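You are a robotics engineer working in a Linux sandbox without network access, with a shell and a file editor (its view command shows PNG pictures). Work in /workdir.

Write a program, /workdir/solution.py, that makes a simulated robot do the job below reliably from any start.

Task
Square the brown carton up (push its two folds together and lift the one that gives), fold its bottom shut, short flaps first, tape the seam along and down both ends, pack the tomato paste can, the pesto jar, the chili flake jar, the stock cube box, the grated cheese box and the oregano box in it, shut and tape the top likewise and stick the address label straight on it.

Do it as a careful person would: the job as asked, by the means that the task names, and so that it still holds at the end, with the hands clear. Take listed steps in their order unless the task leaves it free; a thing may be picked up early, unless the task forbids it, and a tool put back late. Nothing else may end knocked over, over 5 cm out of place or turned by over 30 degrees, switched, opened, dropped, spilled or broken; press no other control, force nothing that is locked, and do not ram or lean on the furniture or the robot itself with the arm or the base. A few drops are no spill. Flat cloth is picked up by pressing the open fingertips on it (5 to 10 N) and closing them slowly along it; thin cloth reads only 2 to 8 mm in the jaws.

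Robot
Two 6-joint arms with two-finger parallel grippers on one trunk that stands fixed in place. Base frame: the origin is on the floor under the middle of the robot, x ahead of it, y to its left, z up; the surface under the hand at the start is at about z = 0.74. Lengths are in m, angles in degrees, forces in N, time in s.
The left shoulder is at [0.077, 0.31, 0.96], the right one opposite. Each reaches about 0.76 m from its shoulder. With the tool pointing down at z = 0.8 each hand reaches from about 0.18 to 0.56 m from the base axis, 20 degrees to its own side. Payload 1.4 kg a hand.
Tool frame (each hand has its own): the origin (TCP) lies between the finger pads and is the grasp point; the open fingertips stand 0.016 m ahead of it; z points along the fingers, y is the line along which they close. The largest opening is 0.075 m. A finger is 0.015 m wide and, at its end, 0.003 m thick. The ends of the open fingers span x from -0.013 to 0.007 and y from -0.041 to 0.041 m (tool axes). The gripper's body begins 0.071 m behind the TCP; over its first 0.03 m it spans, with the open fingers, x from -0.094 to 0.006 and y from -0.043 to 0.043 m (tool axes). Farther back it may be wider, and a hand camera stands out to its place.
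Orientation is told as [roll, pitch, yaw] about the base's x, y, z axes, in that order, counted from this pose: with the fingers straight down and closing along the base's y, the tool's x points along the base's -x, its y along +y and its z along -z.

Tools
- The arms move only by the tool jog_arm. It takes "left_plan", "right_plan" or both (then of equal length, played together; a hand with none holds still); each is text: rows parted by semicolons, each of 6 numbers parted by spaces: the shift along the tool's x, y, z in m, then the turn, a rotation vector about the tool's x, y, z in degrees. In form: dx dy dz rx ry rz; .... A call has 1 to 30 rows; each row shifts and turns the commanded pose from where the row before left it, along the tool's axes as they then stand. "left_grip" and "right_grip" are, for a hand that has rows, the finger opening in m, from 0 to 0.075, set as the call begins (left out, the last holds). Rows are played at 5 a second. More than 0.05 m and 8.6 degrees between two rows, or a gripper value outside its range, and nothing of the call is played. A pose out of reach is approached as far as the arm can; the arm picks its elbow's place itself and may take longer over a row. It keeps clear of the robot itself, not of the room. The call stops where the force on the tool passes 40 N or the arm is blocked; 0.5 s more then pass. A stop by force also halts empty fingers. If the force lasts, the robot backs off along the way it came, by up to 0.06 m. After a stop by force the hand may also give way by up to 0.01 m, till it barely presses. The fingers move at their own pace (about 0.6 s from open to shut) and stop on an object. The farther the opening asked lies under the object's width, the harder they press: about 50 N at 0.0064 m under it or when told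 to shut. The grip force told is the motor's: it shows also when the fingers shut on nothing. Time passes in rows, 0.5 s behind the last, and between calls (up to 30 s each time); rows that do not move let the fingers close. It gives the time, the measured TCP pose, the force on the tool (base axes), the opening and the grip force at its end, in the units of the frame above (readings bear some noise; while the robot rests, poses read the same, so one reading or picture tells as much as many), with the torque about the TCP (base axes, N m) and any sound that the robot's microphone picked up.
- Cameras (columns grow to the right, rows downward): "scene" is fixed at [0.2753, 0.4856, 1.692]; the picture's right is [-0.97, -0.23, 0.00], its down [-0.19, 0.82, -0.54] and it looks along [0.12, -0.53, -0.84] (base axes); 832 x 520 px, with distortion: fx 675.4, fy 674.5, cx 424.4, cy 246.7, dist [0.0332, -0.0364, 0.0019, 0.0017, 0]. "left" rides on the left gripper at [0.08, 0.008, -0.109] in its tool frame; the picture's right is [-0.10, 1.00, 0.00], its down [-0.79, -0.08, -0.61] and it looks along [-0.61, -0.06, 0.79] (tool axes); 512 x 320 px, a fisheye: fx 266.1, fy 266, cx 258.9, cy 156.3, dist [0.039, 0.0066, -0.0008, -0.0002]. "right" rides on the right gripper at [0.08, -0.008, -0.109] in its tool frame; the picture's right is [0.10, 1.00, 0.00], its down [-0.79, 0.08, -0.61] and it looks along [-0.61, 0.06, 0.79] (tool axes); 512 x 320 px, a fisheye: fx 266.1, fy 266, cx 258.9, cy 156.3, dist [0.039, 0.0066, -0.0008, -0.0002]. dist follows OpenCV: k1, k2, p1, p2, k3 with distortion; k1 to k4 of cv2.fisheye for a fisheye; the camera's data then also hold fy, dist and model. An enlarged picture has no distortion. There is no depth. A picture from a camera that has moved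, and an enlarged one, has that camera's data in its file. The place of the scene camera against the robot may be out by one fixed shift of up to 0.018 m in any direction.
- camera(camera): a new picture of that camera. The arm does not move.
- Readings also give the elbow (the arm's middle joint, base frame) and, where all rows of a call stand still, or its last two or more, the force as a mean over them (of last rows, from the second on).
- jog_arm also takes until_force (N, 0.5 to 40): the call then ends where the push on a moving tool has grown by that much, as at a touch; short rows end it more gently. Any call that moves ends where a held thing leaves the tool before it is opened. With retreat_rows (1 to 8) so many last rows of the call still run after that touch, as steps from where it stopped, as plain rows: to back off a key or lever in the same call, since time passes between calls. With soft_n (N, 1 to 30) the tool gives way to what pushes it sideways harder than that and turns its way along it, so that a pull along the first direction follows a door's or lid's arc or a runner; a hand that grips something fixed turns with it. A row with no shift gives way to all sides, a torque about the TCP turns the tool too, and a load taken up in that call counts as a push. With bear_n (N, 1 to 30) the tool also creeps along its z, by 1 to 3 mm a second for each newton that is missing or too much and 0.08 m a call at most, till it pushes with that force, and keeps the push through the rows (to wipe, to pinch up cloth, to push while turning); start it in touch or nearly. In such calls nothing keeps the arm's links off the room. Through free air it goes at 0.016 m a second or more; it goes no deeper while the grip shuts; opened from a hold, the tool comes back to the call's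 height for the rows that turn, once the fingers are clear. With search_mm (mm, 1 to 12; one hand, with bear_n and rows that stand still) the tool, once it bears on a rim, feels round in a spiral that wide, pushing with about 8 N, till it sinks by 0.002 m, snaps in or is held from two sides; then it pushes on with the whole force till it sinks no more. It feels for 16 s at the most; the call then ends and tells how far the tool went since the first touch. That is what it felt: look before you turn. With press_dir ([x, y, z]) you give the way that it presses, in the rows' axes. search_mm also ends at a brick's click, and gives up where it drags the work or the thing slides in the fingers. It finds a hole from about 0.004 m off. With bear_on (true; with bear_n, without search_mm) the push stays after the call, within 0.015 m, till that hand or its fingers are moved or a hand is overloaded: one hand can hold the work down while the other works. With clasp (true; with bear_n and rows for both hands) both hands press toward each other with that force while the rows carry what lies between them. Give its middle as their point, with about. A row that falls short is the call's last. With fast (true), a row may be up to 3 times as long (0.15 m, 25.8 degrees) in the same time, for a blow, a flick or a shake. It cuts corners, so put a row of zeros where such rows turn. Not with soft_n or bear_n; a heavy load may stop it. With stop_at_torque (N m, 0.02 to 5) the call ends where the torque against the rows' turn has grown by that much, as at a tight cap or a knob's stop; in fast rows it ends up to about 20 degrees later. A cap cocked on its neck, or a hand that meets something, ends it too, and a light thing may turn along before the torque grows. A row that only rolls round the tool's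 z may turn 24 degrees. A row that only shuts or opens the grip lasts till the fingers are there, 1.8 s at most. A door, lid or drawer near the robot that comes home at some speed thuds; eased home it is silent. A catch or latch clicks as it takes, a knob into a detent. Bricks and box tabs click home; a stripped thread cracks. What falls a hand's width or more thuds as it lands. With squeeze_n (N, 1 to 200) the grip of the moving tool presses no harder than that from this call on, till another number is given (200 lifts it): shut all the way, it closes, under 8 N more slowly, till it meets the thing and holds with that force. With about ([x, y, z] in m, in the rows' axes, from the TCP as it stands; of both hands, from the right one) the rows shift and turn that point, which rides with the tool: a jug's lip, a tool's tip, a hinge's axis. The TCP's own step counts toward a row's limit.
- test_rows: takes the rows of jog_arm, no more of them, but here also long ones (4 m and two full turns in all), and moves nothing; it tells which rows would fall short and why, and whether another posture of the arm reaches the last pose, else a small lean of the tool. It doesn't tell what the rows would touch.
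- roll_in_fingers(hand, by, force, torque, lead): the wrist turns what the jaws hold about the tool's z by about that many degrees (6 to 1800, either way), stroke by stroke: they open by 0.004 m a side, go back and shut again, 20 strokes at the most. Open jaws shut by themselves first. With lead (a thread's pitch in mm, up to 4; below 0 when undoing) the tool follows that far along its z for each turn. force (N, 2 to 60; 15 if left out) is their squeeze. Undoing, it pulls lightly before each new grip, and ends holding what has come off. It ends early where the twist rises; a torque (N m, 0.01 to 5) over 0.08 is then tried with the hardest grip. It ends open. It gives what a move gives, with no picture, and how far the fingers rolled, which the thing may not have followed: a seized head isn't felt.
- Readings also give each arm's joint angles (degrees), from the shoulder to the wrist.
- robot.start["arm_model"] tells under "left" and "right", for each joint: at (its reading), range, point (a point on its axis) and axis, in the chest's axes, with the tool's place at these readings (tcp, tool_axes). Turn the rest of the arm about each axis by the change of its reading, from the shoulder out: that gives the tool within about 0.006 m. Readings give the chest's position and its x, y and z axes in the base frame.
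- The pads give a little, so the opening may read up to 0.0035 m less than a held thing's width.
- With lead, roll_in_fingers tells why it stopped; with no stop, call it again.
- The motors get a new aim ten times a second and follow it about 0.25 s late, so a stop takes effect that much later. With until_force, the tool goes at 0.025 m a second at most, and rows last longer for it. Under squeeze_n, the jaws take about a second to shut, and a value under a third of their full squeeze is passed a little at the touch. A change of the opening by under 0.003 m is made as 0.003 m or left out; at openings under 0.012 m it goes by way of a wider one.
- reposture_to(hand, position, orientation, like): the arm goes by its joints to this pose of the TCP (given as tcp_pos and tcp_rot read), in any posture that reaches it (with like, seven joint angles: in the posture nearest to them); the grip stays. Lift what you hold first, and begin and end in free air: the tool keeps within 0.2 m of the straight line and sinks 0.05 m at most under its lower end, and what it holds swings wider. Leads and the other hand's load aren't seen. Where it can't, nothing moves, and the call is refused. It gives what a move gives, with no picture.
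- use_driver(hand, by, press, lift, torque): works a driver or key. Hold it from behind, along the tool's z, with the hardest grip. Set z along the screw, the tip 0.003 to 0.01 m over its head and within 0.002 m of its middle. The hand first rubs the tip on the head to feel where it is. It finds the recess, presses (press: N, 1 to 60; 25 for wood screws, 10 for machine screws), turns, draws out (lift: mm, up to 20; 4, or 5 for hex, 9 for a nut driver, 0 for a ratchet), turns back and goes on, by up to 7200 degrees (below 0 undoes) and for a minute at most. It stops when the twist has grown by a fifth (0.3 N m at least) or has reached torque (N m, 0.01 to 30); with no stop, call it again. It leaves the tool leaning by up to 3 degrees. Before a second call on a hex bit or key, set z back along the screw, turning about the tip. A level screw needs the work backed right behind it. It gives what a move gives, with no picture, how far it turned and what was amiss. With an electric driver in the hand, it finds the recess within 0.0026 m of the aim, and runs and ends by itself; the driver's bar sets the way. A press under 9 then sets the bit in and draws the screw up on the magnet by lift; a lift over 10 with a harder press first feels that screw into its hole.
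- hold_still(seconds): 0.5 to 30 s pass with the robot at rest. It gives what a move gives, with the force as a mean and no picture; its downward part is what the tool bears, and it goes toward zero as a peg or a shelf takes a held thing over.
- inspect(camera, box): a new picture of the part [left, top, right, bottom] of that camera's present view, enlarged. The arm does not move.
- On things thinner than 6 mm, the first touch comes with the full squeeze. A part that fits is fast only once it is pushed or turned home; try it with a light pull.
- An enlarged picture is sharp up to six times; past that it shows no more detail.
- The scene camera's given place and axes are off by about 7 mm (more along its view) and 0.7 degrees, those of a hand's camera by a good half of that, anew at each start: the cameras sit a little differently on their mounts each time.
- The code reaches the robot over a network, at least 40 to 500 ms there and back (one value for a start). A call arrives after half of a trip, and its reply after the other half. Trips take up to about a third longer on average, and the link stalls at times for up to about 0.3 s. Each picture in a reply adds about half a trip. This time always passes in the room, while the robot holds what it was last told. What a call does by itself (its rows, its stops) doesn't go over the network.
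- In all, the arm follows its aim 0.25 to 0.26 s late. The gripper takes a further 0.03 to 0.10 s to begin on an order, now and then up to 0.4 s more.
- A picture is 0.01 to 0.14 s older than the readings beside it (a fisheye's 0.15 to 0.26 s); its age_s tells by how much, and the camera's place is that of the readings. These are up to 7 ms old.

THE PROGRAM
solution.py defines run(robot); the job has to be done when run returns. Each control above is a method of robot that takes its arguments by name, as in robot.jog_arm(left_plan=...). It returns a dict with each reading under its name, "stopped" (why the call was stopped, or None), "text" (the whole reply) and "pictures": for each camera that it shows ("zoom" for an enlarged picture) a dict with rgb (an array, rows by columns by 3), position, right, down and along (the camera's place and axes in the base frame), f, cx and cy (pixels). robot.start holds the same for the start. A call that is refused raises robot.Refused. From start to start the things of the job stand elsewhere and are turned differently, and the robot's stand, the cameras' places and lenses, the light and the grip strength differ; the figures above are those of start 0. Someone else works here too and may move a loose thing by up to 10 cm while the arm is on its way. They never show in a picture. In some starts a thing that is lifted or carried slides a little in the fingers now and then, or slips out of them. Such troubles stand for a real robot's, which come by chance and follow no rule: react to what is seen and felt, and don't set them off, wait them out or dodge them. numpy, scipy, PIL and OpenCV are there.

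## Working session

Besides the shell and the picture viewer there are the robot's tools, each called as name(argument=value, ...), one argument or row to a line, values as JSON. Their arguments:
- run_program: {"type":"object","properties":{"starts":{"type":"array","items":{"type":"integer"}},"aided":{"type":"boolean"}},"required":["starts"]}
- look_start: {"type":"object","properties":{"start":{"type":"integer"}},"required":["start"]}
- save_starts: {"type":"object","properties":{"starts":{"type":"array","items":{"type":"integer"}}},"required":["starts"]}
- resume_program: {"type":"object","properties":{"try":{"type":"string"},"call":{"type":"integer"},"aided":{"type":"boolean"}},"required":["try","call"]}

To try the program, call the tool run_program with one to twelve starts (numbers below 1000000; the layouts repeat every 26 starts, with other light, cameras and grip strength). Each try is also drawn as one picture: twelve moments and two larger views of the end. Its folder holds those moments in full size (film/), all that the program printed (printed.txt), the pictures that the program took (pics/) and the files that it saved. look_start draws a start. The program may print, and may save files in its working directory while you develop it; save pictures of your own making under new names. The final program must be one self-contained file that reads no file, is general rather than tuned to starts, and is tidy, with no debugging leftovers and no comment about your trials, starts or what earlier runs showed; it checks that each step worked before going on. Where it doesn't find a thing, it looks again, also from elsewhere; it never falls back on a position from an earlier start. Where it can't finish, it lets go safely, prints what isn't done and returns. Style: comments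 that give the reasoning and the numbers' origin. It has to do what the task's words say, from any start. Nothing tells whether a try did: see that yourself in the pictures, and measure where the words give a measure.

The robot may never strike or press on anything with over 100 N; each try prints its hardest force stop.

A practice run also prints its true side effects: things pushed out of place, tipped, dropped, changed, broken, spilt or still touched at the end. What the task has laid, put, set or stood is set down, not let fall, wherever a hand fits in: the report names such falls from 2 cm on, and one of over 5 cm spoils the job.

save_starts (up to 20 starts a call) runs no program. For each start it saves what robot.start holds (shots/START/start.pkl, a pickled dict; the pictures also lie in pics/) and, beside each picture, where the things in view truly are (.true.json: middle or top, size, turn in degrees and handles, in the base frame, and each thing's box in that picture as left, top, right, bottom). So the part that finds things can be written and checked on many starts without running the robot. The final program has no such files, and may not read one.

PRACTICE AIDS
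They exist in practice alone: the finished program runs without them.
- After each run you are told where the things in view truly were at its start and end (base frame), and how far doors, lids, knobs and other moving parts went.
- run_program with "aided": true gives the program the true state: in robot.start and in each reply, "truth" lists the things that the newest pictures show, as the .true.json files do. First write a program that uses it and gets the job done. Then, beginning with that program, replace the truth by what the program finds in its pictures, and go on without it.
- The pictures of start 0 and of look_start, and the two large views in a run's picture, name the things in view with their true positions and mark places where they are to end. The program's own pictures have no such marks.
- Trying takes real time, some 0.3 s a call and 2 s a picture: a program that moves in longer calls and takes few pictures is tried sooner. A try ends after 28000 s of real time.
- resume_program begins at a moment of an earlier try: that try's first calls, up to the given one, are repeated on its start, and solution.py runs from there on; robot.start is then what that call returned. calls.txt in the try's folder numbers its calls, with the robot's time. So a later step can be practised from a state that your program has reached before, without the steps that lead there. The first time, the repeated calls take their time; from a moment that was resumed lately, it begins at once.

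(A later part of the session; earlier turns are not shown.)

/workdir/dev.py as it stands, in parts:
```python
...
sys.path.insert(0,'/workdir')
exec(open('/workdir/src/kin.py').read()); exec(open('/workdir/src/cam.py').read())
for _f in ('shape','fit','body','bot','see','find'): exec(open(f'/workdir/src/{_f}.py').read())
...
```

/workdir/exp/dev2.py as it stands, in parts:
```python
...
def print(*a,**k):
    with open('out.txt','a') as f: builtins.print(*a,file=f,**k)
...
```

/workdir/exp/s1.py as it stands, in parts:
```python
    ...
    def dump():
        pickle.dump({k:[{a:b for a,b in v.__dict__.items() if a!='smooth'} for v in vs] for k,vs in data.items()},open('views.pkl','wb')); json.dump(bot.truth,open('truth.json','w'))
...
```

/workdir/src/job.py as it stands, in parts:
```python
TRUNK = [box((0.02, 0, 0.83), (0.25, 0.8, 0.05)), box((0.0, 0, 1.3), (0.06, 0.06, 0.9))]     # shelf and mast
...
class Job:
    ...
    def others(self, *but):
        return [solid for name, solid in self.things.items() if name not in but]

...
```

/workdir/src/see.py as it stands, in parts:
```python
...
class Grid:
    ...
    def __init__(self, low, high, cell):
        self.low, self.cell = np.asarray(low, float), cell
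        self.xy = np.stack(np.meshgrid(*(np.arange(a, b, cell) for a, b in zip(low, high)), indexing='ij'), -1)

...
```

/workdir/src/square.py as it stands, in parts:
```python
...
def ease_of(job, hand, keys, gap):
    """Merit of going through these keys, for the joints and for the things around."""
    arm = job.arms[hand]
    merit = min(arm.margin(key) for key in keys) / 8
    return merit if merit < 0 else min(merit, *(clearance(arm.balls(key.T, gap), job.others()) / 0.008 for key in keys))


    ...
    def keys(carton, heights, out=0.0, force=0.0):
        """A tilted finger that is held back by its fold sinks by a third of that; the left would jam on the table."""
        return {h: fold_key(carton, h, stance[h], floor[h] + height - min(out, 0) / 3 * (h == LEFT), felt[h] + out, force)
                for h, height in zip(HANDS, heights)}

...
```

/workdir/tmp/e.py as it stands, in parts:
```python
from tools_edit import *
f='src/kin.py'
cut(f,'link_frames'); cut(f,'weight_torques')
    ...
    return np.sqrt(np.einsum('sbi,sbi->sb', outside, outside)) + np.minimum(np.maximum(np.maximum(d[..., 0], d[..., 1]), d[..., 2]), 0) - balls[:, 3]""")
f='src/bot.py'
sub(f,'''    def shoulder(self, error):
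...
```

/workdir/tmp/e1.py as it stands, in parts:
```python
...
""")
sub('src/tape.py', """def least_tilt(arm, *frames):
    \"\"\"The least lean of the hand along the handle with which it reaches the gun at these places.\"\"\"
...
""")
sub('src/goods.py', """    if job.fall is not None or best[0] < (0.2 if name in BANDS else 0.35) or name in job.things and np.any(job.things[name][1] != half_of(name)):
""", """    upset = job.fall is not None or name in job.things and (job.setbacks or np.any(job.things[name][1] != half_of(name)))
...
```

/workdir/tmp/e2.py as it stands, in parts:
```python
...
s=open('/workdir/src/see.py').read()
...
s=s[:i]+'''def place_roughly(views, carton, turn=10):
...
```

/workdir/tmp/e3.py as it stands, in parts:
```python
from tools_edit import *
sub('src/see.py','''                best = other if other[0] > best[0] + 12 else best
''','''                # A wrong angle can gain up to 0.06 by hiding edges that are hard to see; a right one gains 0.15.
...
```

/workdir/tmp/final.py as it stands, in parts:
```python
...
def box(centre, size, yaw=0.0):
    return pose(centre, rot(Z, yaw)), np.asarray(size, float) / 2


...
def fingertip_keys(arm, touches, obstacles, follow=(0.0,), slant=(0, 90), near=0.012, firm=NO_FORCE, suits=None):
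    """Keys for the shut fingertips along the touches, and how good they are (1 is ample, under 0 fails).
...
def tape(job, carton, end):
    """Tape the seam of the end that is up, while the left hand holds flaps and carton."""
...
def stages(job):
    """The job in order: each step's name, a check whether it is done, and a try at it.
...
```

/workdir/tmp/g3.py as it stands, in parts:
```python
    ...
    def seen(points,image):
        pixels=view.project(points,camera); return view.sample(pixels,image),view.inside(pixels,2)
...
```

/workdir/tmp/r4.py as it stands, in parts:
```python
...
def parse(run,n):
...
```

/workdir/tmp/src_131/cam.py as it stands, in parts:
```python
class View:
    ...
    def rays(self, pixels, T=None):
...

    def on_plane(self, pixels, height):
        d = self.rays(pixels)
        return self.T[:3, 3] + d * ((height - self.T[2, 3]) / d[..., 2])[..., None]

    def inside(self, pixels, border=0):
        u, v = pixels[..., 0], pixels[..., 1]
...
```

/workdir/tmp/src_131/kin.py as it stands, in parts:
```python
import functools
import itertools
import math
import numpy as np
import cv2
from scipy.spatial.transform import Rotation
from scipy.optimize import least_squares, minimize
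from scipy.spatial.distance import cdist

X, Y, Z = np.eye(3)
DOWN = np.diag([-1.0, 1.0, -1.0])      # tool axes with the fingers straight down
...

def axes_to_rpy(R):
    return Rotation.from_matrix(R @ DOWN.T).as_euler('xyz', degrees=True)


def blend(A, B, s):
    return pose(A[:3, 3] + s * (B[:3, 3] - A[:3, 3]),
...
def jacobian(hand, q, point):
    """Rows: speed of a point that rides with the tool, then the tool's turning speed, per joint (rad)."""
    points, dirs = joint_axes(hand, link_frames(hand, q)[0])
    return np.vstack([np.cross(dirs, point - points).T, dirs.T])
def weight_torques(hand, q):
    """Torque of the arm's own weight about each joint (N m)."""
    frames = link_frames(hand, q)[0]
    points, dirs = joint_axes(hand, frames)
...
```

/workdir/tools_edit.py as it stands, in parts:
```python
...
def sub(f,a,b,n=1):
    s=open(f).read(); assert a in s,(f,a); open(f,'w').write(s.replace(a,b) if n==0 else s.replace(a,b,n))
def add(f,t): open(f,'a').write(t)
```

```bash
cd /workdir && cat src/turn.py src/flaps.py
```

```text
# By the way the carton rests: how far above its middle the fingertips take it to slide it, and their squeeze.
# The lower, the less it tends to tip; the higher spots are for when something stands close beside it.
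SLIDES = {1: ((-0.02, 0.0), 8), 2: ((-0.03, -0.01, 0.005), 10), 3: ((0.0,), 14)}


def clasp(job, carton, frames, spot, squeeze):
    """Take the end walls between the fingertips, at `spot` from the middle, and lead the carton through the poses."""
    bot, keys = job.bot, {}
    yield job.room(carton, frames[1:]) + 0.5
    held = spot @ carton.T[:3, :3]
    boxes = [carton_panels(T, carton.shear, carton.flaps) for T in frames]
    for hand in (RIGHT, LEFT):
        touches = [Touch(apply(T, held + SIDE[hand] * HALF[0] * X), -SIDE[hand] * T[:3, 0], -SIDE[hand] * squeeze * T[:3, 0],
                         panels, T[:3, :3] @ frames[0][:3, :3].T) for T, panels in zip(frames, boxes)]
        # Fingers that point straight at a wall skid off it; slanted by 42 degrees or more they hold.
        keys[hand], merit = fingertip_keys(job.arms[hand], touches, job.around(), (0.0, 0.3, 0.6), slant=(42, 90))
        yield merit
    yield
    out = {h: SIDE[h] * carton.along for h in HANDS}
    job.travel({h: eased(keys[h][0], 0.016 * out[h]).T for h in HANDS}, {h: 0.0 for h in HANDS})
    # The walls lean by some millimetres, so close in till the two tips together lag behind their aims.
    for depth in np.arange(0.0, 0.025, 0.005):
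        bot.move({h: [eased(keys[h][0], -depth * out[h])] for h in HANDS}, step=0.005)
        felt = {h: job.arms[h].miss(keys[h][0]) @ out[h] for h in HANDS}
        if sum(felt.values()) + 2 * depth > 0.007:
            break
    else:
        raise Trouble('the fingertips met no carton')
    trace('note', job, 'felt', felt)  #D
    keys = {h: [Key(shifted(k.T, felt[h] * SIDE[h] * T[:3, 0]), k.force, k.at) for k, T in zip(keys[h], frames)] for h in HANDS}
    bot.move({h: keys[h][:1] for h in HANDS})
    for i in range(1, len(frames), 4):
        bot.move({h: keys[h][i:i + 4] for h in HANDS}, step=0.012, turn=4)
        trace('spy', job)  #D
        tips = [apply(job.arms[h].tool(), keys[h][0].at) for h in HANDS]
        if np.linalg.norm(tips[0] - tips[1]) < LENGTH - 0.03:
            raise Trouble('the carton has slipped from the fingertips')
    # The carton's drag leaves the soft wrists up to 13 mm short along the walls; make up for that.
    bot.steer({h: [Key(keys[h][-1].T, keys[h][-1].force, keys[h][-1].at, frames[-1][:3, 0])] * 3 for h in HANDS})
    trace('spy', job)  #D
    bot.move({h: [eased(keys[h][-1]), eased(keys[h][-1], 0.016 * SIDE[h] * frames[-1][:3, 0])] for h in HANDS}, step=0.008)


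def flap_grip(panels, hand, end, slant, aside):
    """A key that pinches a short flap `aside` from the middle of its edge, the fingers slanted within its plane."""
    F = panels[3 * WALLS.index(hand) + (3 + end) // 2][0]
    normal = -SIDE[hand] * end * F[:3, 1]
    return key_at(apply(F, (SIDE[hand] * aside, 0, FLAP / 2 - 0.019)), rot(normal, -slant) @ axes(-F[:3, 2], y=normal), TIP)


def drawn_back(key):
    return eased(key, -0.036 * key.T[:3, 2])


def pinch_keys(job, hand, end, moments):
    """The best pinch to keep while the panels go through these moments: its merit and its keys."""
    arm, best = job.arms[hand], (-9.0, None)
    grips = list(itertools.product(range(-30, 49, 6), (-0.045, -0.02, 0.02, 0.045)))
    for grip in sorted(grips, key=lambda grip: -arm.margin(flap_grip(moments[2], hand, end, *grip))):
        keys = [flap_grip(panels, hand, end, *grip) for panels in moments]
        probes = list(zip([drawn_back(keys[0]), drawn_back(keys[-1])] + keys[::2], [moments[0], moments[-1]] + moments[::2]))
        merit = 1.0
        for key, panels in probes:
            merit = min(merit, arm.margin(key) / 13)
            if merit > best[0]:
                merit = min(merit, clearance(arm.balls(key.T, 0.03), panels + job.around()) / 0.008)
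            if merit <= best[0]:
                break
        best = max(best, (merit, keys), key=first)
        if merit == 1:
            break
    return best


def by_flaps(job, carton, goal):
    """Carry the empty carton by its open short flaps, tipping it if the goal says so, and twist it square.

    Squeezed from outside, a carton with its bottom open would fold up.  The wrists cannot follow a quarter
    turn, so it goes in three stages, between which it rests on an edge and the hands take a new hold in turn.
    One hand is enough for a stage that the other cannot reach.
    """
    bot, tilt = job.bot, 90 * (goal.turns - carton.turns)
    end, stages = BOTTOM if carton.turns < 2 else TOP, []

    def state(share, lift):
        there = carton.at(carton.place + share * (goal.place - carton.place))
        T = turned(there.T, there.along, share * tilt, there.middle)
        # Twisted to 93 degrees, the walls spring back to square.
        shear = carton.shear + share * (93 - carton.shear) * carton.limp
        lowest = min(apply(F, half * CORNERS)[:, 2].min() for F, half in carton_panels(T, shear, carton.flaps))
        T = shifted(T, (TABLE + lift - lowest) * Z)
        return T, carton_panels(T, shear, carton.flaps)

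    for low, high in ((0, 1 / 3), (1 / 3, 2 / 3), (2 / 3, 1)) if tilt else ((0, 1),):
        frames, moments = map(list, zip(*(state(low + (high - low) * share, lift) for share, lift
                                          in ((0, 0), (0.1, 0.014), (0.5, 0.014), (0.97, 0.014), (1, 0)))))
        yield job.room(carton, frames[1:]) + 0.5
        pinches = {hand: pinch_keys(job, hand, end, moments) for hand in HANDS}
        merits = sorted(merit for merit, _ in pinches.values())
        yield merits[0] if high == 1 else merits[1]
        enough = merits[0] if high == 1 else min(merits[1], 0.8)
        stages.append(({hand: keys for hand, (merit, keys) in pinches.items() if merit >= enough}, moments[0]))
    yield

    def let_go(hands):
        bot.move({h: [job.arms[h].goal] for h in hands}, {h: 0.03 for h in hands}, rest=3)
        bot.move({h: [drawn_back(job.arms[h].goal)] for h in hands}, step=0.012)

    holding = []
    for keys, panels in stages:
        for hand in sorted(HANDS, key=lambda h: (h not in keys, h in holding)):
            if hand in holding:
                let_go([hand])
            if hand not in keys:
                bot.travel({hand: parked(hand)}, job.around() + panels)
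                continue
            bot.travel({hand: drawn_back(keys[hand][0]).T}, job.around() + panels, {hand: 0.03})
            bot.move({hand: keys[hand][:1]}, step=0.01)
            bot.move({hand: keys[hand][:1]}, {hand: 0.0}, rest=4)
            trace('note', job, 'pinch', hand, 1000 * job.arms[hand].gap, 1000 * job.arms[hand].miss())  #D
            # The card reads 2.3 to 2.8 mm in the jaws.
            if job.arms[hand].gap < 0.0012:
                raise Trouble('the fingers have missed the flap')
        holding = list(keys)
        bot.move({h: keys[h][1:] for h in holding}, step=0.012, turn=4)
        trace('spy', job)  #D
    let_go(holding)


def first_hold(job, carton):
    """Merit of beginning to tip a lying carton by its flaps."""
    return rate(itertools.islice(by_flaps(job, carton, carton.at(carton.place, 1)), 2))


def slide(job, carton, goal):
    if carton.shear < 45:
        yield from drag(job, carton, goal)
    elif carton.limp:
        yield from by_flaps(job, carton, goal)
    else:
        (heights, squeeze), frames = SLIDES[carton.turns], [blend(carton.T, goal.T, s) for s in np.linspace(0, 1, 6)]
        merit, _, step = best_of((height, clasp(job, carton, frames, height * Z, squeeze)) for height in heights)
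        yield merit
        yield
        perform(step)


def tumble(job, carton, goal):
    """Tip the carton a quarter turn away from the robot.

    The tips take it behind its middle.  As they rise, its weight turns it between them with its far lower
    edge trailing on the table; that edge swings through under the tips, and as they sink again it takes
    the carton the rest of the way.
    """
    T, u, ahead = carton.T, carton.along, carton.across
    edge = vec(*carton.place[:2], TABLE) + ahead * ((carton.corners - carton.middle) @ ahead).max()
    spot = 0.005 * Z - 0.052 * ahead
    held, lever = spot @ T[:3, :3], edge - carton.middle - spot
    over = math.degrees(math.atan2(lever @ ahead, -lever[2]))

    def tipped(tilt, share=1.0):
        return turned(turned(T, u, tilt, edge), Z, share * (goal.place[2] - carton.place[2]), edge)

    def landing(tilt):
        return shifted(tipped(tilt), (goal.middle - tipped(90)[:3, 3]) * (1, 1, 0))

    yield (apply(landing(90) @ inv(T), [edge + s * u for s in (-HALF[0], HALF[0])])[:, 0].min() - job.table_edge) / 0.01
    swung = min(90.0, over + 27)
    way = (apply(landing(swung), held) - carton.middle - spot) * (1, 1, 0)
    frames = []
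    for tilt in np.linspace(0, over, 9):
        share = np.clip((tilt - 5) / (over - 5), 0, 1)
        F = tipped(tilt, share)
        frames.append(shifted(F, (carton.middle + spot - apply(F, held)) * (1, 1, 0) + share * (way + 0.007 * Z)))
    frames.append(shifted(landing(swung), apply(frames[-1], held) - apply(landing(swung), held)))
    frames += [landing(tilt) for tilt in np.linspace(swung, 90, 1 + int((95 - swung) / 6))]
    yield from clasp(job, carton, frames + [shifted(frames[-1], -0.002 * Z)], spot, 14)


def tip_over(job, carton, liked):
    """Turn the carton a quarter turn away from the robot and set it down near one of the liked places."""
    if carton.turns == 1:
        # Its trailing edge lets a tumbling carton be steered only so far.
        liked = [np.r_[place[0], carton.place[1:] + np.clip(place[1:] - carton.place[1:], (-0.05, -12), (0.05, 12))] for place in liked]
    way = tumble if carton.turns == 1 else by_flaps
    if way is by_flaps:
        yield first_hold(job, carton)
    merit, goal, step = best_of(((goal, way(job, carton, goal)) for goal in job.places(liked, 1)), 6)
    yield merit
    yield
    trace('note', job, 'tumble', carton.place, goal.place, merit)  #D
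    job.expect(step, goal, carton.at((carton.place + goal.place) / 2), carton)


def turn_on(job, liked):
    starts = [(0.44, -0.08, 0)] if job.carton.turns == 1 else [(0.51, job.carton.place[1], 0)]
    job.do(tip_over, starts, np.array(liked, float))


def twist_square(job, carton):
    step = by_flaps(job, carton, carton)
    yield rate(step)
    yield
    job.expect(step, carton.sheared(90.0), carton)


SET = 0.6                           # share of a fold that a crease keeps
CREASE = 1.6                        # N m that a metre of crease takes to fold
HEEL = vec(-0.095, 0, -0.042)       # the fingers' rear corner, tool frame


def flap_pushes(carton, wall, end, angles, aside=NO_SHIFT, reach=0.066):
    """The touches that fold a flap through these angles, `reach` from its crease and `aside` from its middle."""
    moments = CREASE * (LENGTH if wall in LONG else WIDTH) * np.interp(angles - angles[0], (0, 10, 50), (0, 0.65, 1))
    touches = []
    for angle, moment in zip(angles, moments):
        state = carton.folded([wall], end, angle)
        F = state.flap(wall, end)[0]
        push = end * F[:3, 1]
        touches.append(Touch(apply(F, (0, -end * BOARD / 2, reach - FLAP / 2)) + aside, push, moment / reach * push,
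                             state.panels, rot(F[:3, 0], -angle * end)))
    return touches


def flap_keys(job, hand, touches, obstacles=()):
    return fingertip_keys(job.arms[hand], touches, job.around() + list(obstacles), (0, 0.3, 0.6), slant=(-20, 90), near=0.025)


def before(keys, touches, i=0):
    return eased(keys[i], -0.016 * touches[i].push)


def let_rise(keys, touches, i):
    """Back along a push as far as its moment i, and away from the flap."""
    return [eased(key) for key in keys[i:][::-1]] + [before(keys, touches, i)]


def fold(job, carton, walls, end, angle):
    """Fold two opposite flaps in to that angle and let them take a set.

    The carton slides, tips and shears at a fraction of the force that a flap needs, so both hands
    push at once, each on the middle of its flap.  They go as for a square carton, and so draw it square.
    """
    walls, square = sorted(walls, key=lambda wall: -carton.flap(wall, end)[0][1, 3]), carton.sheared(90.0)
    starts = [carton.angle(wall, end) for wall in walls]
    advance = (angle - min(starts)) * np.linspace(0, 1, 14) ** 1.25
    one, other = (carton.panels[3 * WALLS.index(wall)][0][:3, 3] for wall in walls)
    fence = pose(carton.middle + 0.22 * Z, axes(Z, x=one - other)), vec(0.001, 0.1, 0.15)       # keeps the hands apart
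    keys, touches, back = {}, {}, {}
    for hand, wall, start in zip(HANDS, walls, starts):
        angles = np.minimum(start + advance, angle)
        touches[hand] = flap_pushes(square, wall, end, angles)
        touches[hand][0].boxes = square.panels + carton.panels
        keys[hand], merit = flap_keys(job, hand, touches[hand], [fence])
        yield merit
        back[hand] = let_rise(keys[hand], touches[hand], np.argmax(angles > SET * angle - 12))
    yield

    def push():
        job.travel({h: before(keys[h], touches[h]).T for h in HANDS}, {h: 0.0 for h in HANDS})
        job.bot.steer(keys)
        trace('spy', job)  #D
        job.bot.wait(9)
        job.bot.move(back)
        yield

    job.expect(push(), square.folded(walls, end, SET * angle), carton)


def close_top(job, carton):
    """Fold the long top flaps over the short ones, which spring up too far for them to pass.

    The right hand holds both short flaps down, one under its fingertips and one under their heel, till
    the left has the far flap part way over them; then it folds the near flap against the left's hold.
    """
    bot, right = job.bot, job.arms[RIGHT]
    near, far = sorted(LONG, key=lambda wall: carton.flap(wall, TOP)[0][0, 3])
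    flat = carton.folded(SHORT, TOP, 92)

    def hold(aside, lean, height, force=0.0):
        R = rot(Z, carton.place[2] + 90) @ rot(X, lean) @ rot(Y, -39) @ np.diag([1.0, -1.0, -1.0])
        point = carton.middle + (HEIGHT / 2 - BOARD / 2 + height) * Z + aside * carton.across
        return key_at(point, R, (vec(-0.005, 0, 0.016) + HEEL) / 2, -force * Z)

    sweep = [carton.folded([wall], TOP, angle).flap(wall, TOP) for wall, angle in ((far, 0), (far, 15), (far, 30), (far, 42), (near, -8))]
    merit, *stance = max((min(min(right.margin(hold(*stance, h, 12)) / 12, clearance(right.balls(hold(*stance, h).T, 0), sweep) / 0.015)
                              for h in (-0.012, 0.05)), *stance)
                         for stance in itertools.product(np.arange(-0.04, 0, 0.005), range(-24, 1, 4)))
    yield merit
    holder = functools.partial(hold, *stance)
    far_pushes = flap_pushes(flat, far, TOP, vec(0, 4, 10, 17, 25, 33, 42, 52, 62, 72, 82, 90), 0.015 * carton.along)
    for touch in far_pushes[:7]:
        touch.avoid = np.vstack([right.balls(holder(h).T, 0) for h in (-0.012, 0.04)])
    far_pushes[-1].boxes = far_pushes[-1].boxes + [flat.folded([near], TOP, a).flap(near, TOP) for a in (30, 50, 70)]
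    far_pushes[-1].force = -12 * Z
    far_keys, merit = flap_keys(job, LEFT, far_pushes)
    yield merit
    near_pushes = flap_pushes(flat.folded([far], TOP, 90), near, TOP, 90 * np.linspace(0, 1, 10) ** 1.25, -0.015 * carton.along)
    for touch in near_pushes:
        touch.avoid = job.arms[LEFT].balls(far_keys[-1].T, 0)
    near_keys, merit = flap_keys(job, RIGHT, near_pushes)
    yield merit
    yield

    def push():
        job.travel({RIGHT: holder(0.11).T, LEFT: before(far_keys, far_pushes).T}, {h: 0.0 for h in HANDS})
        bot.move({RIGHT: [holder(0.05)]})
        bot.steer({RIGHT: [holder(*moment) for moment in ((0.045, 0), (0.03, 3), (0.015, 5.5), (0, 7), (-0.009, 8), (-0.009, 8))]})
        bot.steer({LEFT: far_keys[:7]})
        trace('spy', job)  #D
        job.carton = flat.folded([far], TOP, 42)
        bot.move({RIGHT: [holder(0.0, 5), holder(0.02), holder(0.11)]})
        job.travel({RIGHT: before(near_keys, near_pushes).T})
        bot.steer({LEFT: far_keys[6:]})
        bot.steer({RIGHT: near_keys})
        trace('spy', job)  #D
        bot.wait(8)
        bot.move({LEFT: let_rise(far_keys, far_pushes, 6), RIGHT: let_rise(near_keys, near_pushes, 5)})
        yield

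    job.expect(push(), flat.folded(LONG, TOP, SET * 90), carton)
```

```bash
cd /workdir && cp -r src tmp/src_135 && python3 - <<'E'
from tools_edit import sub
import re
sub('src/kin.py','''def axes_to_rpy(R):
    return Rotation.from_matrix(R @ DOWN.T).as_euler('xyz', degrees=True)


''','')
sub('src/kin.py','''dirs.T])
def weight_torques''','''dirs.T])


def weight_torques''')
sub('src/cam.py','''    def on_plane(self, pixels, height):
        d = self.rays(pixels)
        return self.T[:3, 3] + d * ((height - self.T[2, 3]) / d[..., 2])[..., None]

''','')
sub('src/see.py','self.low, self.cell = np.asarray(low, float), cell','self.cell = cell')
sub('src/kin.py','''import functools
import itertools
import math
import numpy as np
import cv2
from scipy.spatial.transform import Rotation
from scipy.optimize import least_squares, minimize
from scipy.spatial.distance import cdist
''','''"""Square up a flat carton, tape its bottom, pack six goods, tape its top and stick the address label on.

The arms are soft and their readings some degrees out, so the program first calibrates both against the flat
carton's outline, and aims each move beyond its goal by what the expected forces bend the joints.  Every step is
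planned for the carton as it was last seen; if the arms cannot do it there, they slide the carton to where they
can.  After each step the hand cameras check what came of it, and a step that has failed is tried anew.

The parts, in order: geometry and kinematics, cameras, models and their fit to pictures, moving the arms,
finding things, planning, and then the steps themselves; stages() at the end lists them.
Lengths are in m, angles in degrees, forces in N.  A pose is a 4 by 4 matrix.  A solid is a pose with half sizes,
a cylinder if the second of them is 0.  A ball is x, y, z and a radius.
"""
import functools
import itertools
import math

import cv2
import numpy as np
from scipy.optimize import least_squares, minimize
from scipy.spatial.distance import cdist
from scipy.spatial.transform import Rotation
''')
E
cat > rewrap.py <<'E'
import tokenize,io,ast,glob,sys
W=125
def once(s,skip):
    L=s.split('\n'); stack=[]; cands={}; opened={}; prev=None
    for t in tokenize.generate_tokens(io.StringIO(s).readline):
        r,c=t.start
        if stack and prev and prev.end[0]==r and t.type not in (tokenize.COMMENT,tokenize.NL) and t.string not in ')]}':
            kind=None
            if t.string=='for': kind=0
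            elif prev.string==',' and not stack[-1][2]: kind=1
            elif t.string in ('if','else','and','or'): kind=1.5
            elif t.string in '+-' and L[r-1][c-1]==' ' and L[r-1][c+1]==' ': kind=2
            elif t.string in ('*','@','/') and L[r-1][c-1]==' ' and L[r-1][c+1]==' ': kind=2.5
            if kind is not None: cands.setdefault(r,[]).append((len(stack)*3+kind,-c,stack[-1][1]+1))
        if t.string in ('for','lambda') and stack: stack[-1][2]=True
        if t.string in ('in',':') and stack: stack[-1][2]=False
        if t.type==tokenize.OP and t.string in '([{': stack.append([r,c,False])
        if t.type==tokenize.OP and t.string in ')]}':
            a=stack.pop()
            if a[0]!=r: opened.setdefault(a[0],[]).append((a[1],r))
        prev=t
    for r,l in enumerate(L,1):
        if len(l)>W and not l.endswith('#D') and l not in skip:
            ok=[(k,c,i) for k,c,i in cands.get(r,[]) if -c<=W and i+len(l)+c<=W and -c-i>12 and '#' not in l]
            if not ok: skip.add(l); continue
            k,c,i=min(ok); c=-c; ends=[e for col,e in opened.get(r,[]) if col>=c]
            for j in range(r,max(ends,default=r)): L[j]=L[j][c-i:]
            L[r-1:r]=[l[:c].rstrip(),' '*i+l[c:]]
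            return '\n'.join(L)
for f in sorted(glob.glob('src/*.py')):
    s0=s=open(f).read(); skip=set()
    while (n:=once(s,skip)): s=n
    assert ast.dump(ast.parse(s))==ast.dump(ast.parse(s0)); open(f,'w').write(s)
    for l in skip: print(f[4:],len(l),l.strip())
E
python3 rewrap.py; ./final.sh; grep -n "half\[1\] == 0\|half\[:, 1\]" src/body.py | head -3
```

```text
bot.py 127 # A laden wrist sags by up to 12 degrees.  If it is then taken for blocked with nothing in its way, go on once.
goods.py 140 """For a can or jar with these middles and its lid in these directions: how well the views show its colours on it, and not beside it."""
tape.py 127 OVER_GUN, GUN_LIFT = 0.075, 0.045   # how far the empty hand rises to be clear of the gun, and the gun to be clear of its board
tape.py 129 """The z, in the gun's frame, at which the hand's camera sees the dark ring round the roll's red core; nan if it does not."""
unused top: ['run']
twice: []
unused methods/attrs: []
undefined: []
unused in banded ['total']
unused in add ['total', 'total']
3181 lines; longest 140 ; over 140: 0 over 130: 1 over 120: 52
blank-line faults: []
60:    turned_ones = half[:, 1] == 0
81:    ring = ring * half[0] if half[1] == 0 else ring / np.abs(ring).max(1, keepdims=True) * half[:2]
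```

```bash
cd /workdir && python3 - <<'E'
from tools_edit import sub
sub('src/bot.py',"# A laden wrist sags by up to 12 degrees.  If it is then taken for blocked with nothing in its way, go on once.","# A laden wrist sags by up to 12 degrees; if it is taken for blocked for no more than that, go on once.")
sub('src/goods.py','"""For a can or jar with these middles and its lid in these directions: how well the views show its colours on it, and not beside it."""','"""How well the views show a can\'s or jar\'s colours on it and not beside it, for these middles and ways of its lid."""')
sub('src/tape.py','# how far the empty hand rises to be clear of the gun, and the gun to be clear of its board','# how far the empty hand rises to clear the gun, and the gun to clear its board')
sub('src/tape.py','''"""The z, in the gun's frame, at which the hand's camera sees the dark ring round the roll's red core; nan if it does not."""''','''"""The z, in the gun's frame, at which the hand's camera sees the dark ring round the roll's red core, or nan."""''')
E
./final.sh; cat src/square.py; grep -n -i "trial\|earlier run\|start [0-9]\|starts\b.*#\|#.*\bstarts\?\b\|showed\|practice\|layout" tmp/final.py | cut -c1-160
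```

```text
unused top: ['run']
twice: []
unused methods/attrs: []
undefined: []
unused in banded ['total']
unused in add ['total', 'total']
3181 lines; longest 125 ; over 140: 0 over 130: 0 over 120: 49
blank-line faults: []


# Tilts and leans to choose from.  The back of a shut finger stands upright at a tilt of 20 degrees.
STANCES = {LEFT: list(itertools.product((20, 14), range(0, 41, 10))),
           RIGHT: list(itertools.product((12,), range(0, 41, 10)))}


def shovel(carton, hand, tilt, lean):
    """Tool axes with the fingers tilted towards the carton's middle, and leaning away from the robot for reach."""
    return rot(Z, carton.place[2]) @ rot(Y, -lean) @ rot(X, -SIDE[hand] * tilt) @ DOWN


def fold_key(carton, hand, stance, height=0.0, out=0.0, force=0.0):
    """A fingertip against one of the two outer folds; the right one rises with the shear.

    The left hand pushes with the back of its shut fingers.  The right one is open and takes its fold
    between the fingers, to push with the outer one and later to press on top with the inner one.
    """
    tilt, lean = stance
    u, a = carton.along, math.radians(carton.shear)
    diagonal = (LENGTH + WIDTH * math.cos(a)) * u - WIDTH * math.sin(a) * Z
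    point = carton.middle * (1, 1, 0) + SIDE[hand] * (diagonal @ u / 2 + out) * u + (TABLE + height) * Z
    corner = np.interp(lean, (0, 10), (0.001, 0.006))
    if hand == LEFT:
        # Once the wall is steep the fingertip climbs it a little: pushed along the table, it would dig in.
        climb = np.interp(carton.shear, (25, 70), (0, 0.009))
        return key_at(point + climb * (Z - u / math.tan(a)),
                      shovel(carton, hand, tilt + max(carton.shear - 50, 0) / 2, lean),
                      vec(corner, -0.003, 0.016), -force * u)
    return key_at(point + WIDTH * (math.sin(a) - math.sin(math.radians(FLAT))) * Z, shovel(carton, hand, tilt, lean),
                  vec(corner, -OPEN / 2, 0.016), force * (unit(diagonal) if carton.shear > 10 else u))


def crease_key(carton, stance, angle, force=NO_FORCE, lift=0.0):
    """The right hand's inner fingertip on the upper wall, 0.075 from its edge, with the walls sheared to that angle."""
    a, u = math.radians(angle), carton.along
    foot = carton.middle * (1, 1, 0) + (OPEN - HALF[0] + WIDTH / 2 * math.cos(math.radians(carton.shear))) * u
    return key_at(foot - WIDTH * math.cos(a) * u + (TABLE + 2 * BOARD + WIDTH * math.sin(a) + lift) * Z,
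                  shovel(carton, RIGHT, np.clip(10 - 0.4 * (angle - 90), 0, 10), stance[1]),
                  vec(np.interp(stance[1], (0, 10), (0.001, 0.006)), OPEN / 2 + 0.0015, 0.016), force)


def ease_of(job, hand, keys, gap):
    """Merit of going through these keys, for the joints and for the things around."""
    arm = job.arms[hand]
    merit = min(arm.margin(key) for key in keys) / 8
    return merit if merit < 0 else min(merit, *(clearance(arm.balls(key.T, gap), job.others()) / 0.008 for key in keys))


def open_carton(job, flat, goal):
    """Push the folds together and lift the right one, which gives; the carton ends square, at the goal."""
    bot = job.bot

    def state(angle):
        share = np.clip((angle - 30) / 55, 0, 1)
        drift = WIDTH / 2 * (math.cos(math.radians(flat.shear)) - math.cos(math.radians(min(angle, 30)))) * flat.along
        return Carton((1 - share) * (flat.place + drift) + share * goal, 0, angle)

    square, stance, gaps_of = Carton(goal, 0, 90.0), {}, {LEFT: 0.0, RIGHT: OPEN}
    yield min(job.footing(square), *(job.room(Carton(goal + 0.06 * square.along * (a > 90), 0, a)) for a in (90, 135)))
    for hand in HANDS:
        def merit(option):
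            keys = [fold_key(flat, hand, option, h, 0.012) for h in (0.002, 0.05)]
            keys += [fold_key(state(a), hand, option, 0.003, 0, f) for a, f in ((7, 19), (30, 7), (60, 5), (88, 5))]
            keys += [crease_key(square, option, a, -6 * Z, 0.004) for a in (90, 115, 140) if hand == RIGHT]
            # The robot takes an arm for blocked once a joint lags behind its command by about 23 degrees.
            lag = np.abs(job.arms[hand].command(keys[2]) - job.arms[hand].command(eased(keys[2]))).max()
            return min(ease_of(job, hand, keys, gaps_of[hand]), (21.5 - lag) / 2,
                       1.0) - option[1] / 400 + option[0] / 200 - 0.06

        stance[hand] = max(STANCES[hand], key=merit)
        yield merit(stance[hand])
    yield max(first_hold(job, square), 0.02)
    yield
    floor, felt = {h: 0.0 for h in HANDS}, {h: 0.0 for h in HANDS}

    def keys(carton, heights, out=0.0, force=0.0):
        """A tilted finger that is held back by its fold sinks by a third of that; the left would jam on the table."""
        return {h: fold_key(carton, h, stance[h], floor[h] + height - min(out, 0) / 3 * (h == LEFT), felt[h] + out, force)
                for h, height in zip(HANDS, heights)}

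    def go(*moments, **options):
        bot.move({h: [m[h] for m in moments] for h in HANDS}, **options)

    def tip(hand):
        return apply(job.arms[hand].tool(), job.arms[hand].goal.at)

    def span():
        return np.linalg.norm(tip(LEFT) - tip(RIGHT))

    job.travel({h: key.T for h, key in keys(flat, (0.05, 0.05), 0.012).items()}, gaps_of, rest=2)
    seen = fit_carton([bot.picture(hand) for hand in HANDS], flat, 0.01, 0.01)[2]
    trace('note', job, 'close look', seen.place - flat.place, stance)  #D
    if np.any(np.abs(np.array([flat.along, flat.across])
                     @ (seen.middle - flat.middle)) > (0.007, 0.02)) or abs(seen.place[2] - flat.place[2]) > 3:
        raise Trouble('the flat carton has been moved')
    go(keys(flat, (0.008, 0.008), 0.012))
    # Along its fingers a hand is stiff, up to 10 N a millimetre; so it is the wrists that press the tips down.
    go({h: Key(key.T, -4 * Z, key.at) for h, key in keys(flat, (-0.002, -0.002), 0.014).items()}, step=0.004)
    floor.update({h: np.clip(tip(h)[2] - TABLE, -0.003, 0.002) for h in HANDS})
    trace('note', job, 'floor', [tip(h)[2] for h in HANDS])  #D
    # The right fold stands 7 to 14 mm over the table; a fingertip higher than 9 mm slips over it.
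    # It gives at 10 to 20 N, and needs less the farther it has opened.
    for height, most in ((0.0055, 21), (0.005, 25), (0.0065, 29)):
        heights = 0.0005, height
        # Force without contact would swing the soft wrists up and over the folds, so touch them first.
        go(keys(flat, (0.002, height), 0.012), keys(flat, heights, -0.01), step=0.004)
        for hand, key in keys(flat, heights).items():
            felt[hand] += SIDE[hand] * job.arms[hand].miss(key) @ flat.along
        go(*[keys(flat, heights, -0.008 * (1 - force / 8), force) for force in (2, 4, 6, 8)])
        before = span()
        trace('note', job, 'felt', felt, before)  #D
        if abs(before - LENGTH - WIDTH) > 0.016:
            raise Trouble('a fingertip has missed its fold')
        go(*[keys(state(angle), heights, 0, force) for angle, force in
             ((6, 8), (6, most), *[(7.4, most)] * 3, (10, most - 2), (14, most - 5), (19, 11), (25, 9), (30, 8))],
           step=0.005)
        trace('note', job, 'gave', before - span())  #D
        # At 30 degrees the folds are 13.5 mm nearer each other.
        if before - span() > 0.007:
            break
        go(keys(flat, heights, 0, 7), keys(flat, heights), keys(flat, heights, 0.012), step=0.01)
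    else:
        raise Trouble('neither fold gives')
    go(*[keys(state(angle), heights, 0, 5) for angle in (40, 50, 60, 70, 80, 88)], step=0.015)
    job.carton = square = square.at(goal + (felt[LEFT] - felt[RIGHT]) / 2 * square.along)
    bot.move({RIGHT: [crease_key(square, stance[RIGHT], 90, 3 * square.along, 0.006),
                      crease_key(square, stance[RIGHT], 90, 3 * square.along - 8 * Z)]}, step=0.005)
    left = job.arms[LEFT].goal
    bot.move({LEFT: [eased(left), eased(left, 0.008 * square.along + 0.02 * Z),
                     eased(left, 0.015 * square.along + 0.09 * Z)]})
    job.park(LEFT)
    overbend(job, square, stance[RIGHT], 9)


def overbend(job, carton, stance, seconds):
    """Shear the lying carton on to its creases' stop at 135 degrees and hold it there.

    Friction under the fingertip draws the upper wall along, so nothing has to hold the carton back.
    The creases take a set with time: after nine seconds they spring back to square.
    """
    u = carton.along
    job.bot.move({RIGHT: [crease_key(carton, stance, a,
                                     (3 * u - 8 * Z) * max(0, (130 - a) / 40) - 4 * Z * min(1, (a - 90) / 40))
                          for a in range(95, 141, 5)]})
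    job.bot.wait(seconds)
    job.bot.move({RIGHT: [crease_key(carton, stance, a, NO_FORCE, 0.004) for a in range(135, 89, -5)]})
    job.bot.move({RIGHT: [eased(crease_key(carton, (0, stance[1] + 10), 90), 0.035 * Z - 0.015 * u)]})


def too_near(place):
    """By about how much a lying carton is too near the robot for a hand to take its flaps and tip it."""
    return max(0.0, 0.497 + 0.0022 * place[2] - place[0])


def opening(job, flat):
    """Open the carton where it lies, and draw it meanwhile to where there is room to crease it."""
    for hand, gap in ((LEFT, 0.0), (RIGHT, OPEN)):
        yield max(ease_of(job, hand, [fold_key(flat, hand, stance, 0.002, 0.012)], gap) for stance in STANCES[hand])
    goals = sorted((flat.place + (x, y, phi) for x in (-0.025, 0, 0.025) for y in (-0.04, 0, 0.04) for phi in (0, -6)),
                   key=lambda goal: np.linalg.norm((goal - flat.place) * (1, 1, 0.002)) + 3 * too_near(goal))
    merit, goal, step = best_of(((goal, open_carton(job, flat, goal)) for goal in goals), 8)
    yield merit
    yield
    job.expect(step, Carton(goal, 0, 88.0), Carton(flat.place))


def drag(job, flat, goal):
    """Slide the flat carton under two fingertips; their rubber holds better than the table does."""
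    ways = [flat.at(flat.place + share * (goal.place - flat.place)) for share in np.linspace(0, 1, 6)]
    yield min(job.room(way) for way in ways[1:]) + 0.5
    keys = {}
    for hand, arm in job.arms.items():
        points = [way.middle + SIDE[hand] * 0.1 * way.along for way in ways]
        pull = 3.0 * unit(points[-1] - points[0] + 1e-6 * X)
        touches = [Touch(point, -Z, pull - 6 * Z, [TABLE_TOP], rot(Z, way.place[2] - flat.place[2]))
                   for point, way in zip(points, ways)]

        def suits(fingers):
            """Slanted fingers give way to a top that is higher than thought, but past 40 degrees their rubber no longer
            holds.  They must not point the way that they go, or they would wedge on the card."""
            slant, ahead = np.degrees(np.arccos(-fingers @ Z)), np.degrees(np.arcsin(fingers @ unit(pull)))
            return np.min([1 + (slant - 31) / 12, 1 + (36 - slant) / 8, 1 + (4 - ahead) / 40], 0)

        keys[hand], merit = fingertip_keys(arm, touches,
                                           job.others() + TRUNK + [box(flat.middle, (0.3, 0.01, 0.7), flat.place[2])],
                                           (1.0,), firm=Z, suits=suits)
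        yield merit
    yield
    job.travel({h: eased(keys[h][0], 0.03 * Z).T for h in HANDS}, {h: 0.0 for h in HANDS})
    job.bot.move({h: [eased(keys[h][0], -0.003 * Z), Key(keys[h][0].T, -6 * Z, keys[h][0].at)] for h in HANDS}, step=0.008)
    job.bot.steer({h: keys[h][1:] + [Key(keys[h][-1].T, -6 * Z, keys[h][-1].at, Z)] for h in HANDS}, 0.6, step=0.008)
    job.bot.move({h: [eased(keys[h][-1]), eased(keys[h][-1], 0.04 * Z)] for h in HANDS})
111:# Arm geometry: robot.start["arm_model"] unwound to the readings (0, 0, 90, 0, 90, 0), base frame.
```

```bash
cd /workdir && python3 - <<'E'
from tools_edit import sub
sub('src/square.py',"""            return min(ease_of(job, hand, keys, gaps_of[hand]), (21.5 - lag) / 2,
                       1.0) - option[1] / 400 + option[0] / 200 - 0.06
""","""            liking = option[0] / 200 - option[1] / 400 - 0.06
            return min(ease_of(job, hand, keys, gaps_of[hand]), (21.5 - lag) / 2, 1.0) + liking
""")
sub('src/square.py',"""    if np.any(np.abs(np.array([flat.along, flat.across])
                     @ (seen.middle - flat.middle)) > (0.007, 0.02)) or abs(seen.place[2] - flat.place[2]) > 3:
""","""    moved = seen.middle - flat.middle
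    if abs(moved @ flat.along) > 0.007 or abs(moved @ flat.across) > 0.02 or abs(seen.place[2] - flat.place[2]) > 3:
""")
sub('src/square.py',"""        keys[hand], merit = fingertip_keys(arm, touches,
                                           job.others() + TRUNK + [box(flat.middle, (0.3, 0.01, 0.7), flat.place[2])],
                                           (1.0,), firm=Z, suits=suits)
""","""        keys[hand], merit = fingertip_keys(arm, touches, job.others() + TRUNK + [fence], (1.0,), firm=Z, suits=suits)
""")
sub('src/square.py',"""    keys = {}
    for hand, arm in job.arms.items():
        points = [way""","""    keys, fence = {}, box(flat.middle, (0.3, 0.01, 0.7), flat.place[2])         # it keeps the hands apart
    for hand, arm in job.arms.items():
        points = [way""")
E
for f in src/*.py; do b=$(basename $f); [ $b = square.py -o $b = kin.py ] || diff tmp/src_135/$b $f | grep '^>' | cut -c3- | sed 's/^ */ /' ; done | awk '{ if (NR%2) printf "%s", substr($0,length($0)-38); else print " ⏎" substr($0,1,44) }' | head -70
```

```text
4, 0.042), (3, 0.325, 0, 1.284, 0.048), ⏎ (3, 0.36, 0, 1.32, 0.035),
ximum(np.maximum(d[..., 0], d[..., 1]), ⏎ d[..., 2]), 0) - balls[:, 3]
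%.4f' % (*D[:3, 3], *rotvec(D[:3, :3])) ⏎ for D in steps)
elf.arms[h].aim] + aims[h][start + 30:] ⏎ for h in aims}
cked for no more than that, go on once. ⏎ return self.visible(self.project(points)) &
creens) > 1).reshape(points.shape[:-1]) ⏎ RED, WHITE, DARK, WOOD = (1.15, -0.27, 4, 0
 0.5), \ ⏎ OLIVE, RUST, AMBER = (-0.15, -0.75, 4.7, 0.
 0.5) ⏎ maps = maps + weight * np.array([(xx - yy) 
ss(rgb, colour) if colour else 0 * xx]) ⏎ (score, found), (rival, _) = (find(views, p
 for r in (reach, 0.035)) ⏎ return fingertip_keys(job.arms[hand], touch
 near=0.025) ⏎ sweep = [carton.folded([wall], TOP, angle).
15), (far, 30), (far, 42), (near, -8))] ⏎ merit, *stance = max((min(min(right.margin(
hold(*stance, h).T, 0), sweep) / 0.015) ⏎ near_pushes = flap_pushes(flat.folded([far]
 -0.015 * carton.along) ⏎ bot.steer({RIGHT: [holder(*moment)
), (0, 7), (-0.009, 8), (-0.009, 8))]}) ⏎ BANDS = {'tomato paste can': (RED,) * 5, 'p
r': (AMBER, AMBER, AMBER, RUST, AMBER)} ⏎ """How well the views show a can's or jar's
[peaks][np.argsort(-colour[peaks])[:3]] ⏎ for half in ways]
, views, area(low, high, TABLE + 0.05), ⏎ lambda: locate(job, name, views, low, high,
.6, 0, TABLE + 0.05), (0.9, 2.0, 0.1)), ⏎ 'card': box((0.82, 0, 0.95), (0.4, 1.2, 0.4
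arm.goal.T[:3, 2]))]}, grip, step=0.01, ⏎ rest=2)
n.panels for a in np.linspace(-1, 1, 9) ⏎ for b in (-1, 0, 1)])
ints)), (ahead, -0.8 * SIDE[hand], -1), ⏎ distance, obstacles, avoid)
1, 0.02), np.arange(-0.24, 0.13, 0.03), ⏎ range(-24, 43, 6))))
ist(grid * PLACE_SCALE, np.array(liked) ⏎ * PLACE_SCALE).min(1) + 0.15 * np.linalg.no
Y, turns) for y in (0, 0.012, -0.012)), ⏎ key=lambda c: min(self.room(c), 1))
 = best_of(((carton, by_way_of(carton)) ⏎ for carton in self.places(liked) if not sel
 0)), ((-0.002, 0.02), (-0.012, 0.035), ⏎ (-0.03, 0.06), (-0.05, 0.1))
6, 0.06), (0.017, 0.045), (0.01, 0.03), ⏎ (0.006, 0.018))
* carton.along - 0.042 * carton.across, ⏎ rot(Z, carton.place[2] + 90))
middle[:2] - reach, middle[:2] + reach, ⏎ yaw_of(edge) + np.array(angles))
::4] + PEEL[-1:], pitch, twist), 0.022, ⏎ job.around('label', 'feeder') + carton.pane
ING[::7] + AWAY[1:], 35, twist), 0.012, ⏎ job.around() + carton.panels)) - abs(twist)
twist = max(((stance(*option), *option) ⏎ for option in itertools.product((32, 38, 26
al.T, (0, 0, 0.035)) - drop * Z), 0.03) ⏎ for drop in (0, 0.04)])
ab, 0.015 * Z), eased(dab, -0.002 * Z), ⏎ dab]}, step=0.008)
ce=0.26), points[:, :2].mean(0) - 0.13, ⏎ points[:, :2].mean(0) + 0.13)
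ttom flaps', folded(SHORT, BOTTOM, 78), ⏎ lambda: job.do(fold, [(0.42, -0.06, 0)], SH
ottom flaps', folded(LONG, BOTTOM, 42), ⏎ lambda: job.do(fold, [(0.45, -0.11, 36)], L
ottom', lambda: is_sealed(job, BOTTOM), ⏎ lambda: seal(job, BOTTOM, [(0.47, -0.12, 30
e(0, 360, every if solid[1][1] else 15) ⏎ for lean in leans]
ange[0], across / 1000 + change[1], 0), ⏎ rot(Z, yaw)), half
, panel in enumerate(job.carton.panels) ⏎ if i % 3 != 1] + contents(job)
le_edge + np.arange(0.05, 0.31, 0.025), ⏎ np.arange(0.0, job.things['goods board'][0]
 carried(skin(there), inv(T))), solids) ⏎ + strain(arm, T)
)[1], h * Z)) + 80 * h for name in todo ⏎ for h in (0, 0.045)) / 5
n.middle) < 0.012 and abs(seen.place[2] ⏎ - job.carton.place[2]) < 3
 * (1 + u @ u)), np.zeros(len(limits)), ⏎ method='L-BFGS-B',
 bounds=[(-1, 1)] * len(limits), ⏎ options={'maxiter': 6, 'maxls': 4, 'ftol': 
 self.cell = cell ⏎ points = np.vstack([apply(F, half * vec(a, 
 for b in (-1, 1)]) ⏎ x, hits, counts = fit_outline(views, model,
 for f in loose], [0, 0] * len(views)], ⏎ starts = [guess] + [place_roughly(views, gu
n (0, -12, -24, 12)[:4 if limp else 1]] ⏎ return max(best, fit_near(views, Carton(bes
 key=first) ⏎ return ray_hits(camera[:3, 3], view.rays(pi
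alg.norm(world - camera[:3, 3], axis=1) ⏎ job.table_edge = job.seek(LEFT, 'edge of th
 (0.42, -0.08))[0, 3] ⏎ find_board(job, LEFT, 'goods board', views[
 0.05, ⏎ OVER_GUN, GUN_LIFT = 0.075, 0.045   # how f
g round the roll's red core, or nan.""" ⏎ options.append((along + aside + turn / 500 
 + 0.006 * max(11 - margin, 0), F)) ⏎ up += [key(s, top, angle, force, -Z)
 5), (-0.098, 95, 9), (-0.08, 90, 10))] ⏎ cut = [key(wall, -0.016, a, 1, -u)
-0.01, 50), key(wall + 0.04, 0.06, 45)] ⏎ options = [key_at(apply(key.T, ROLLER), key
 key.firm) ⏎ merit, hold = max((straddle(*stance)
5, -30), (0, 0.025, 0.05))), key=first) ⏎ keys = {h: [Key(shifted(k.T, felt[h] * SIDE
 for h in HANDS} ⏎ liked = [np.r_[place[0], carton.place[1:] +
 for place in liked]
```

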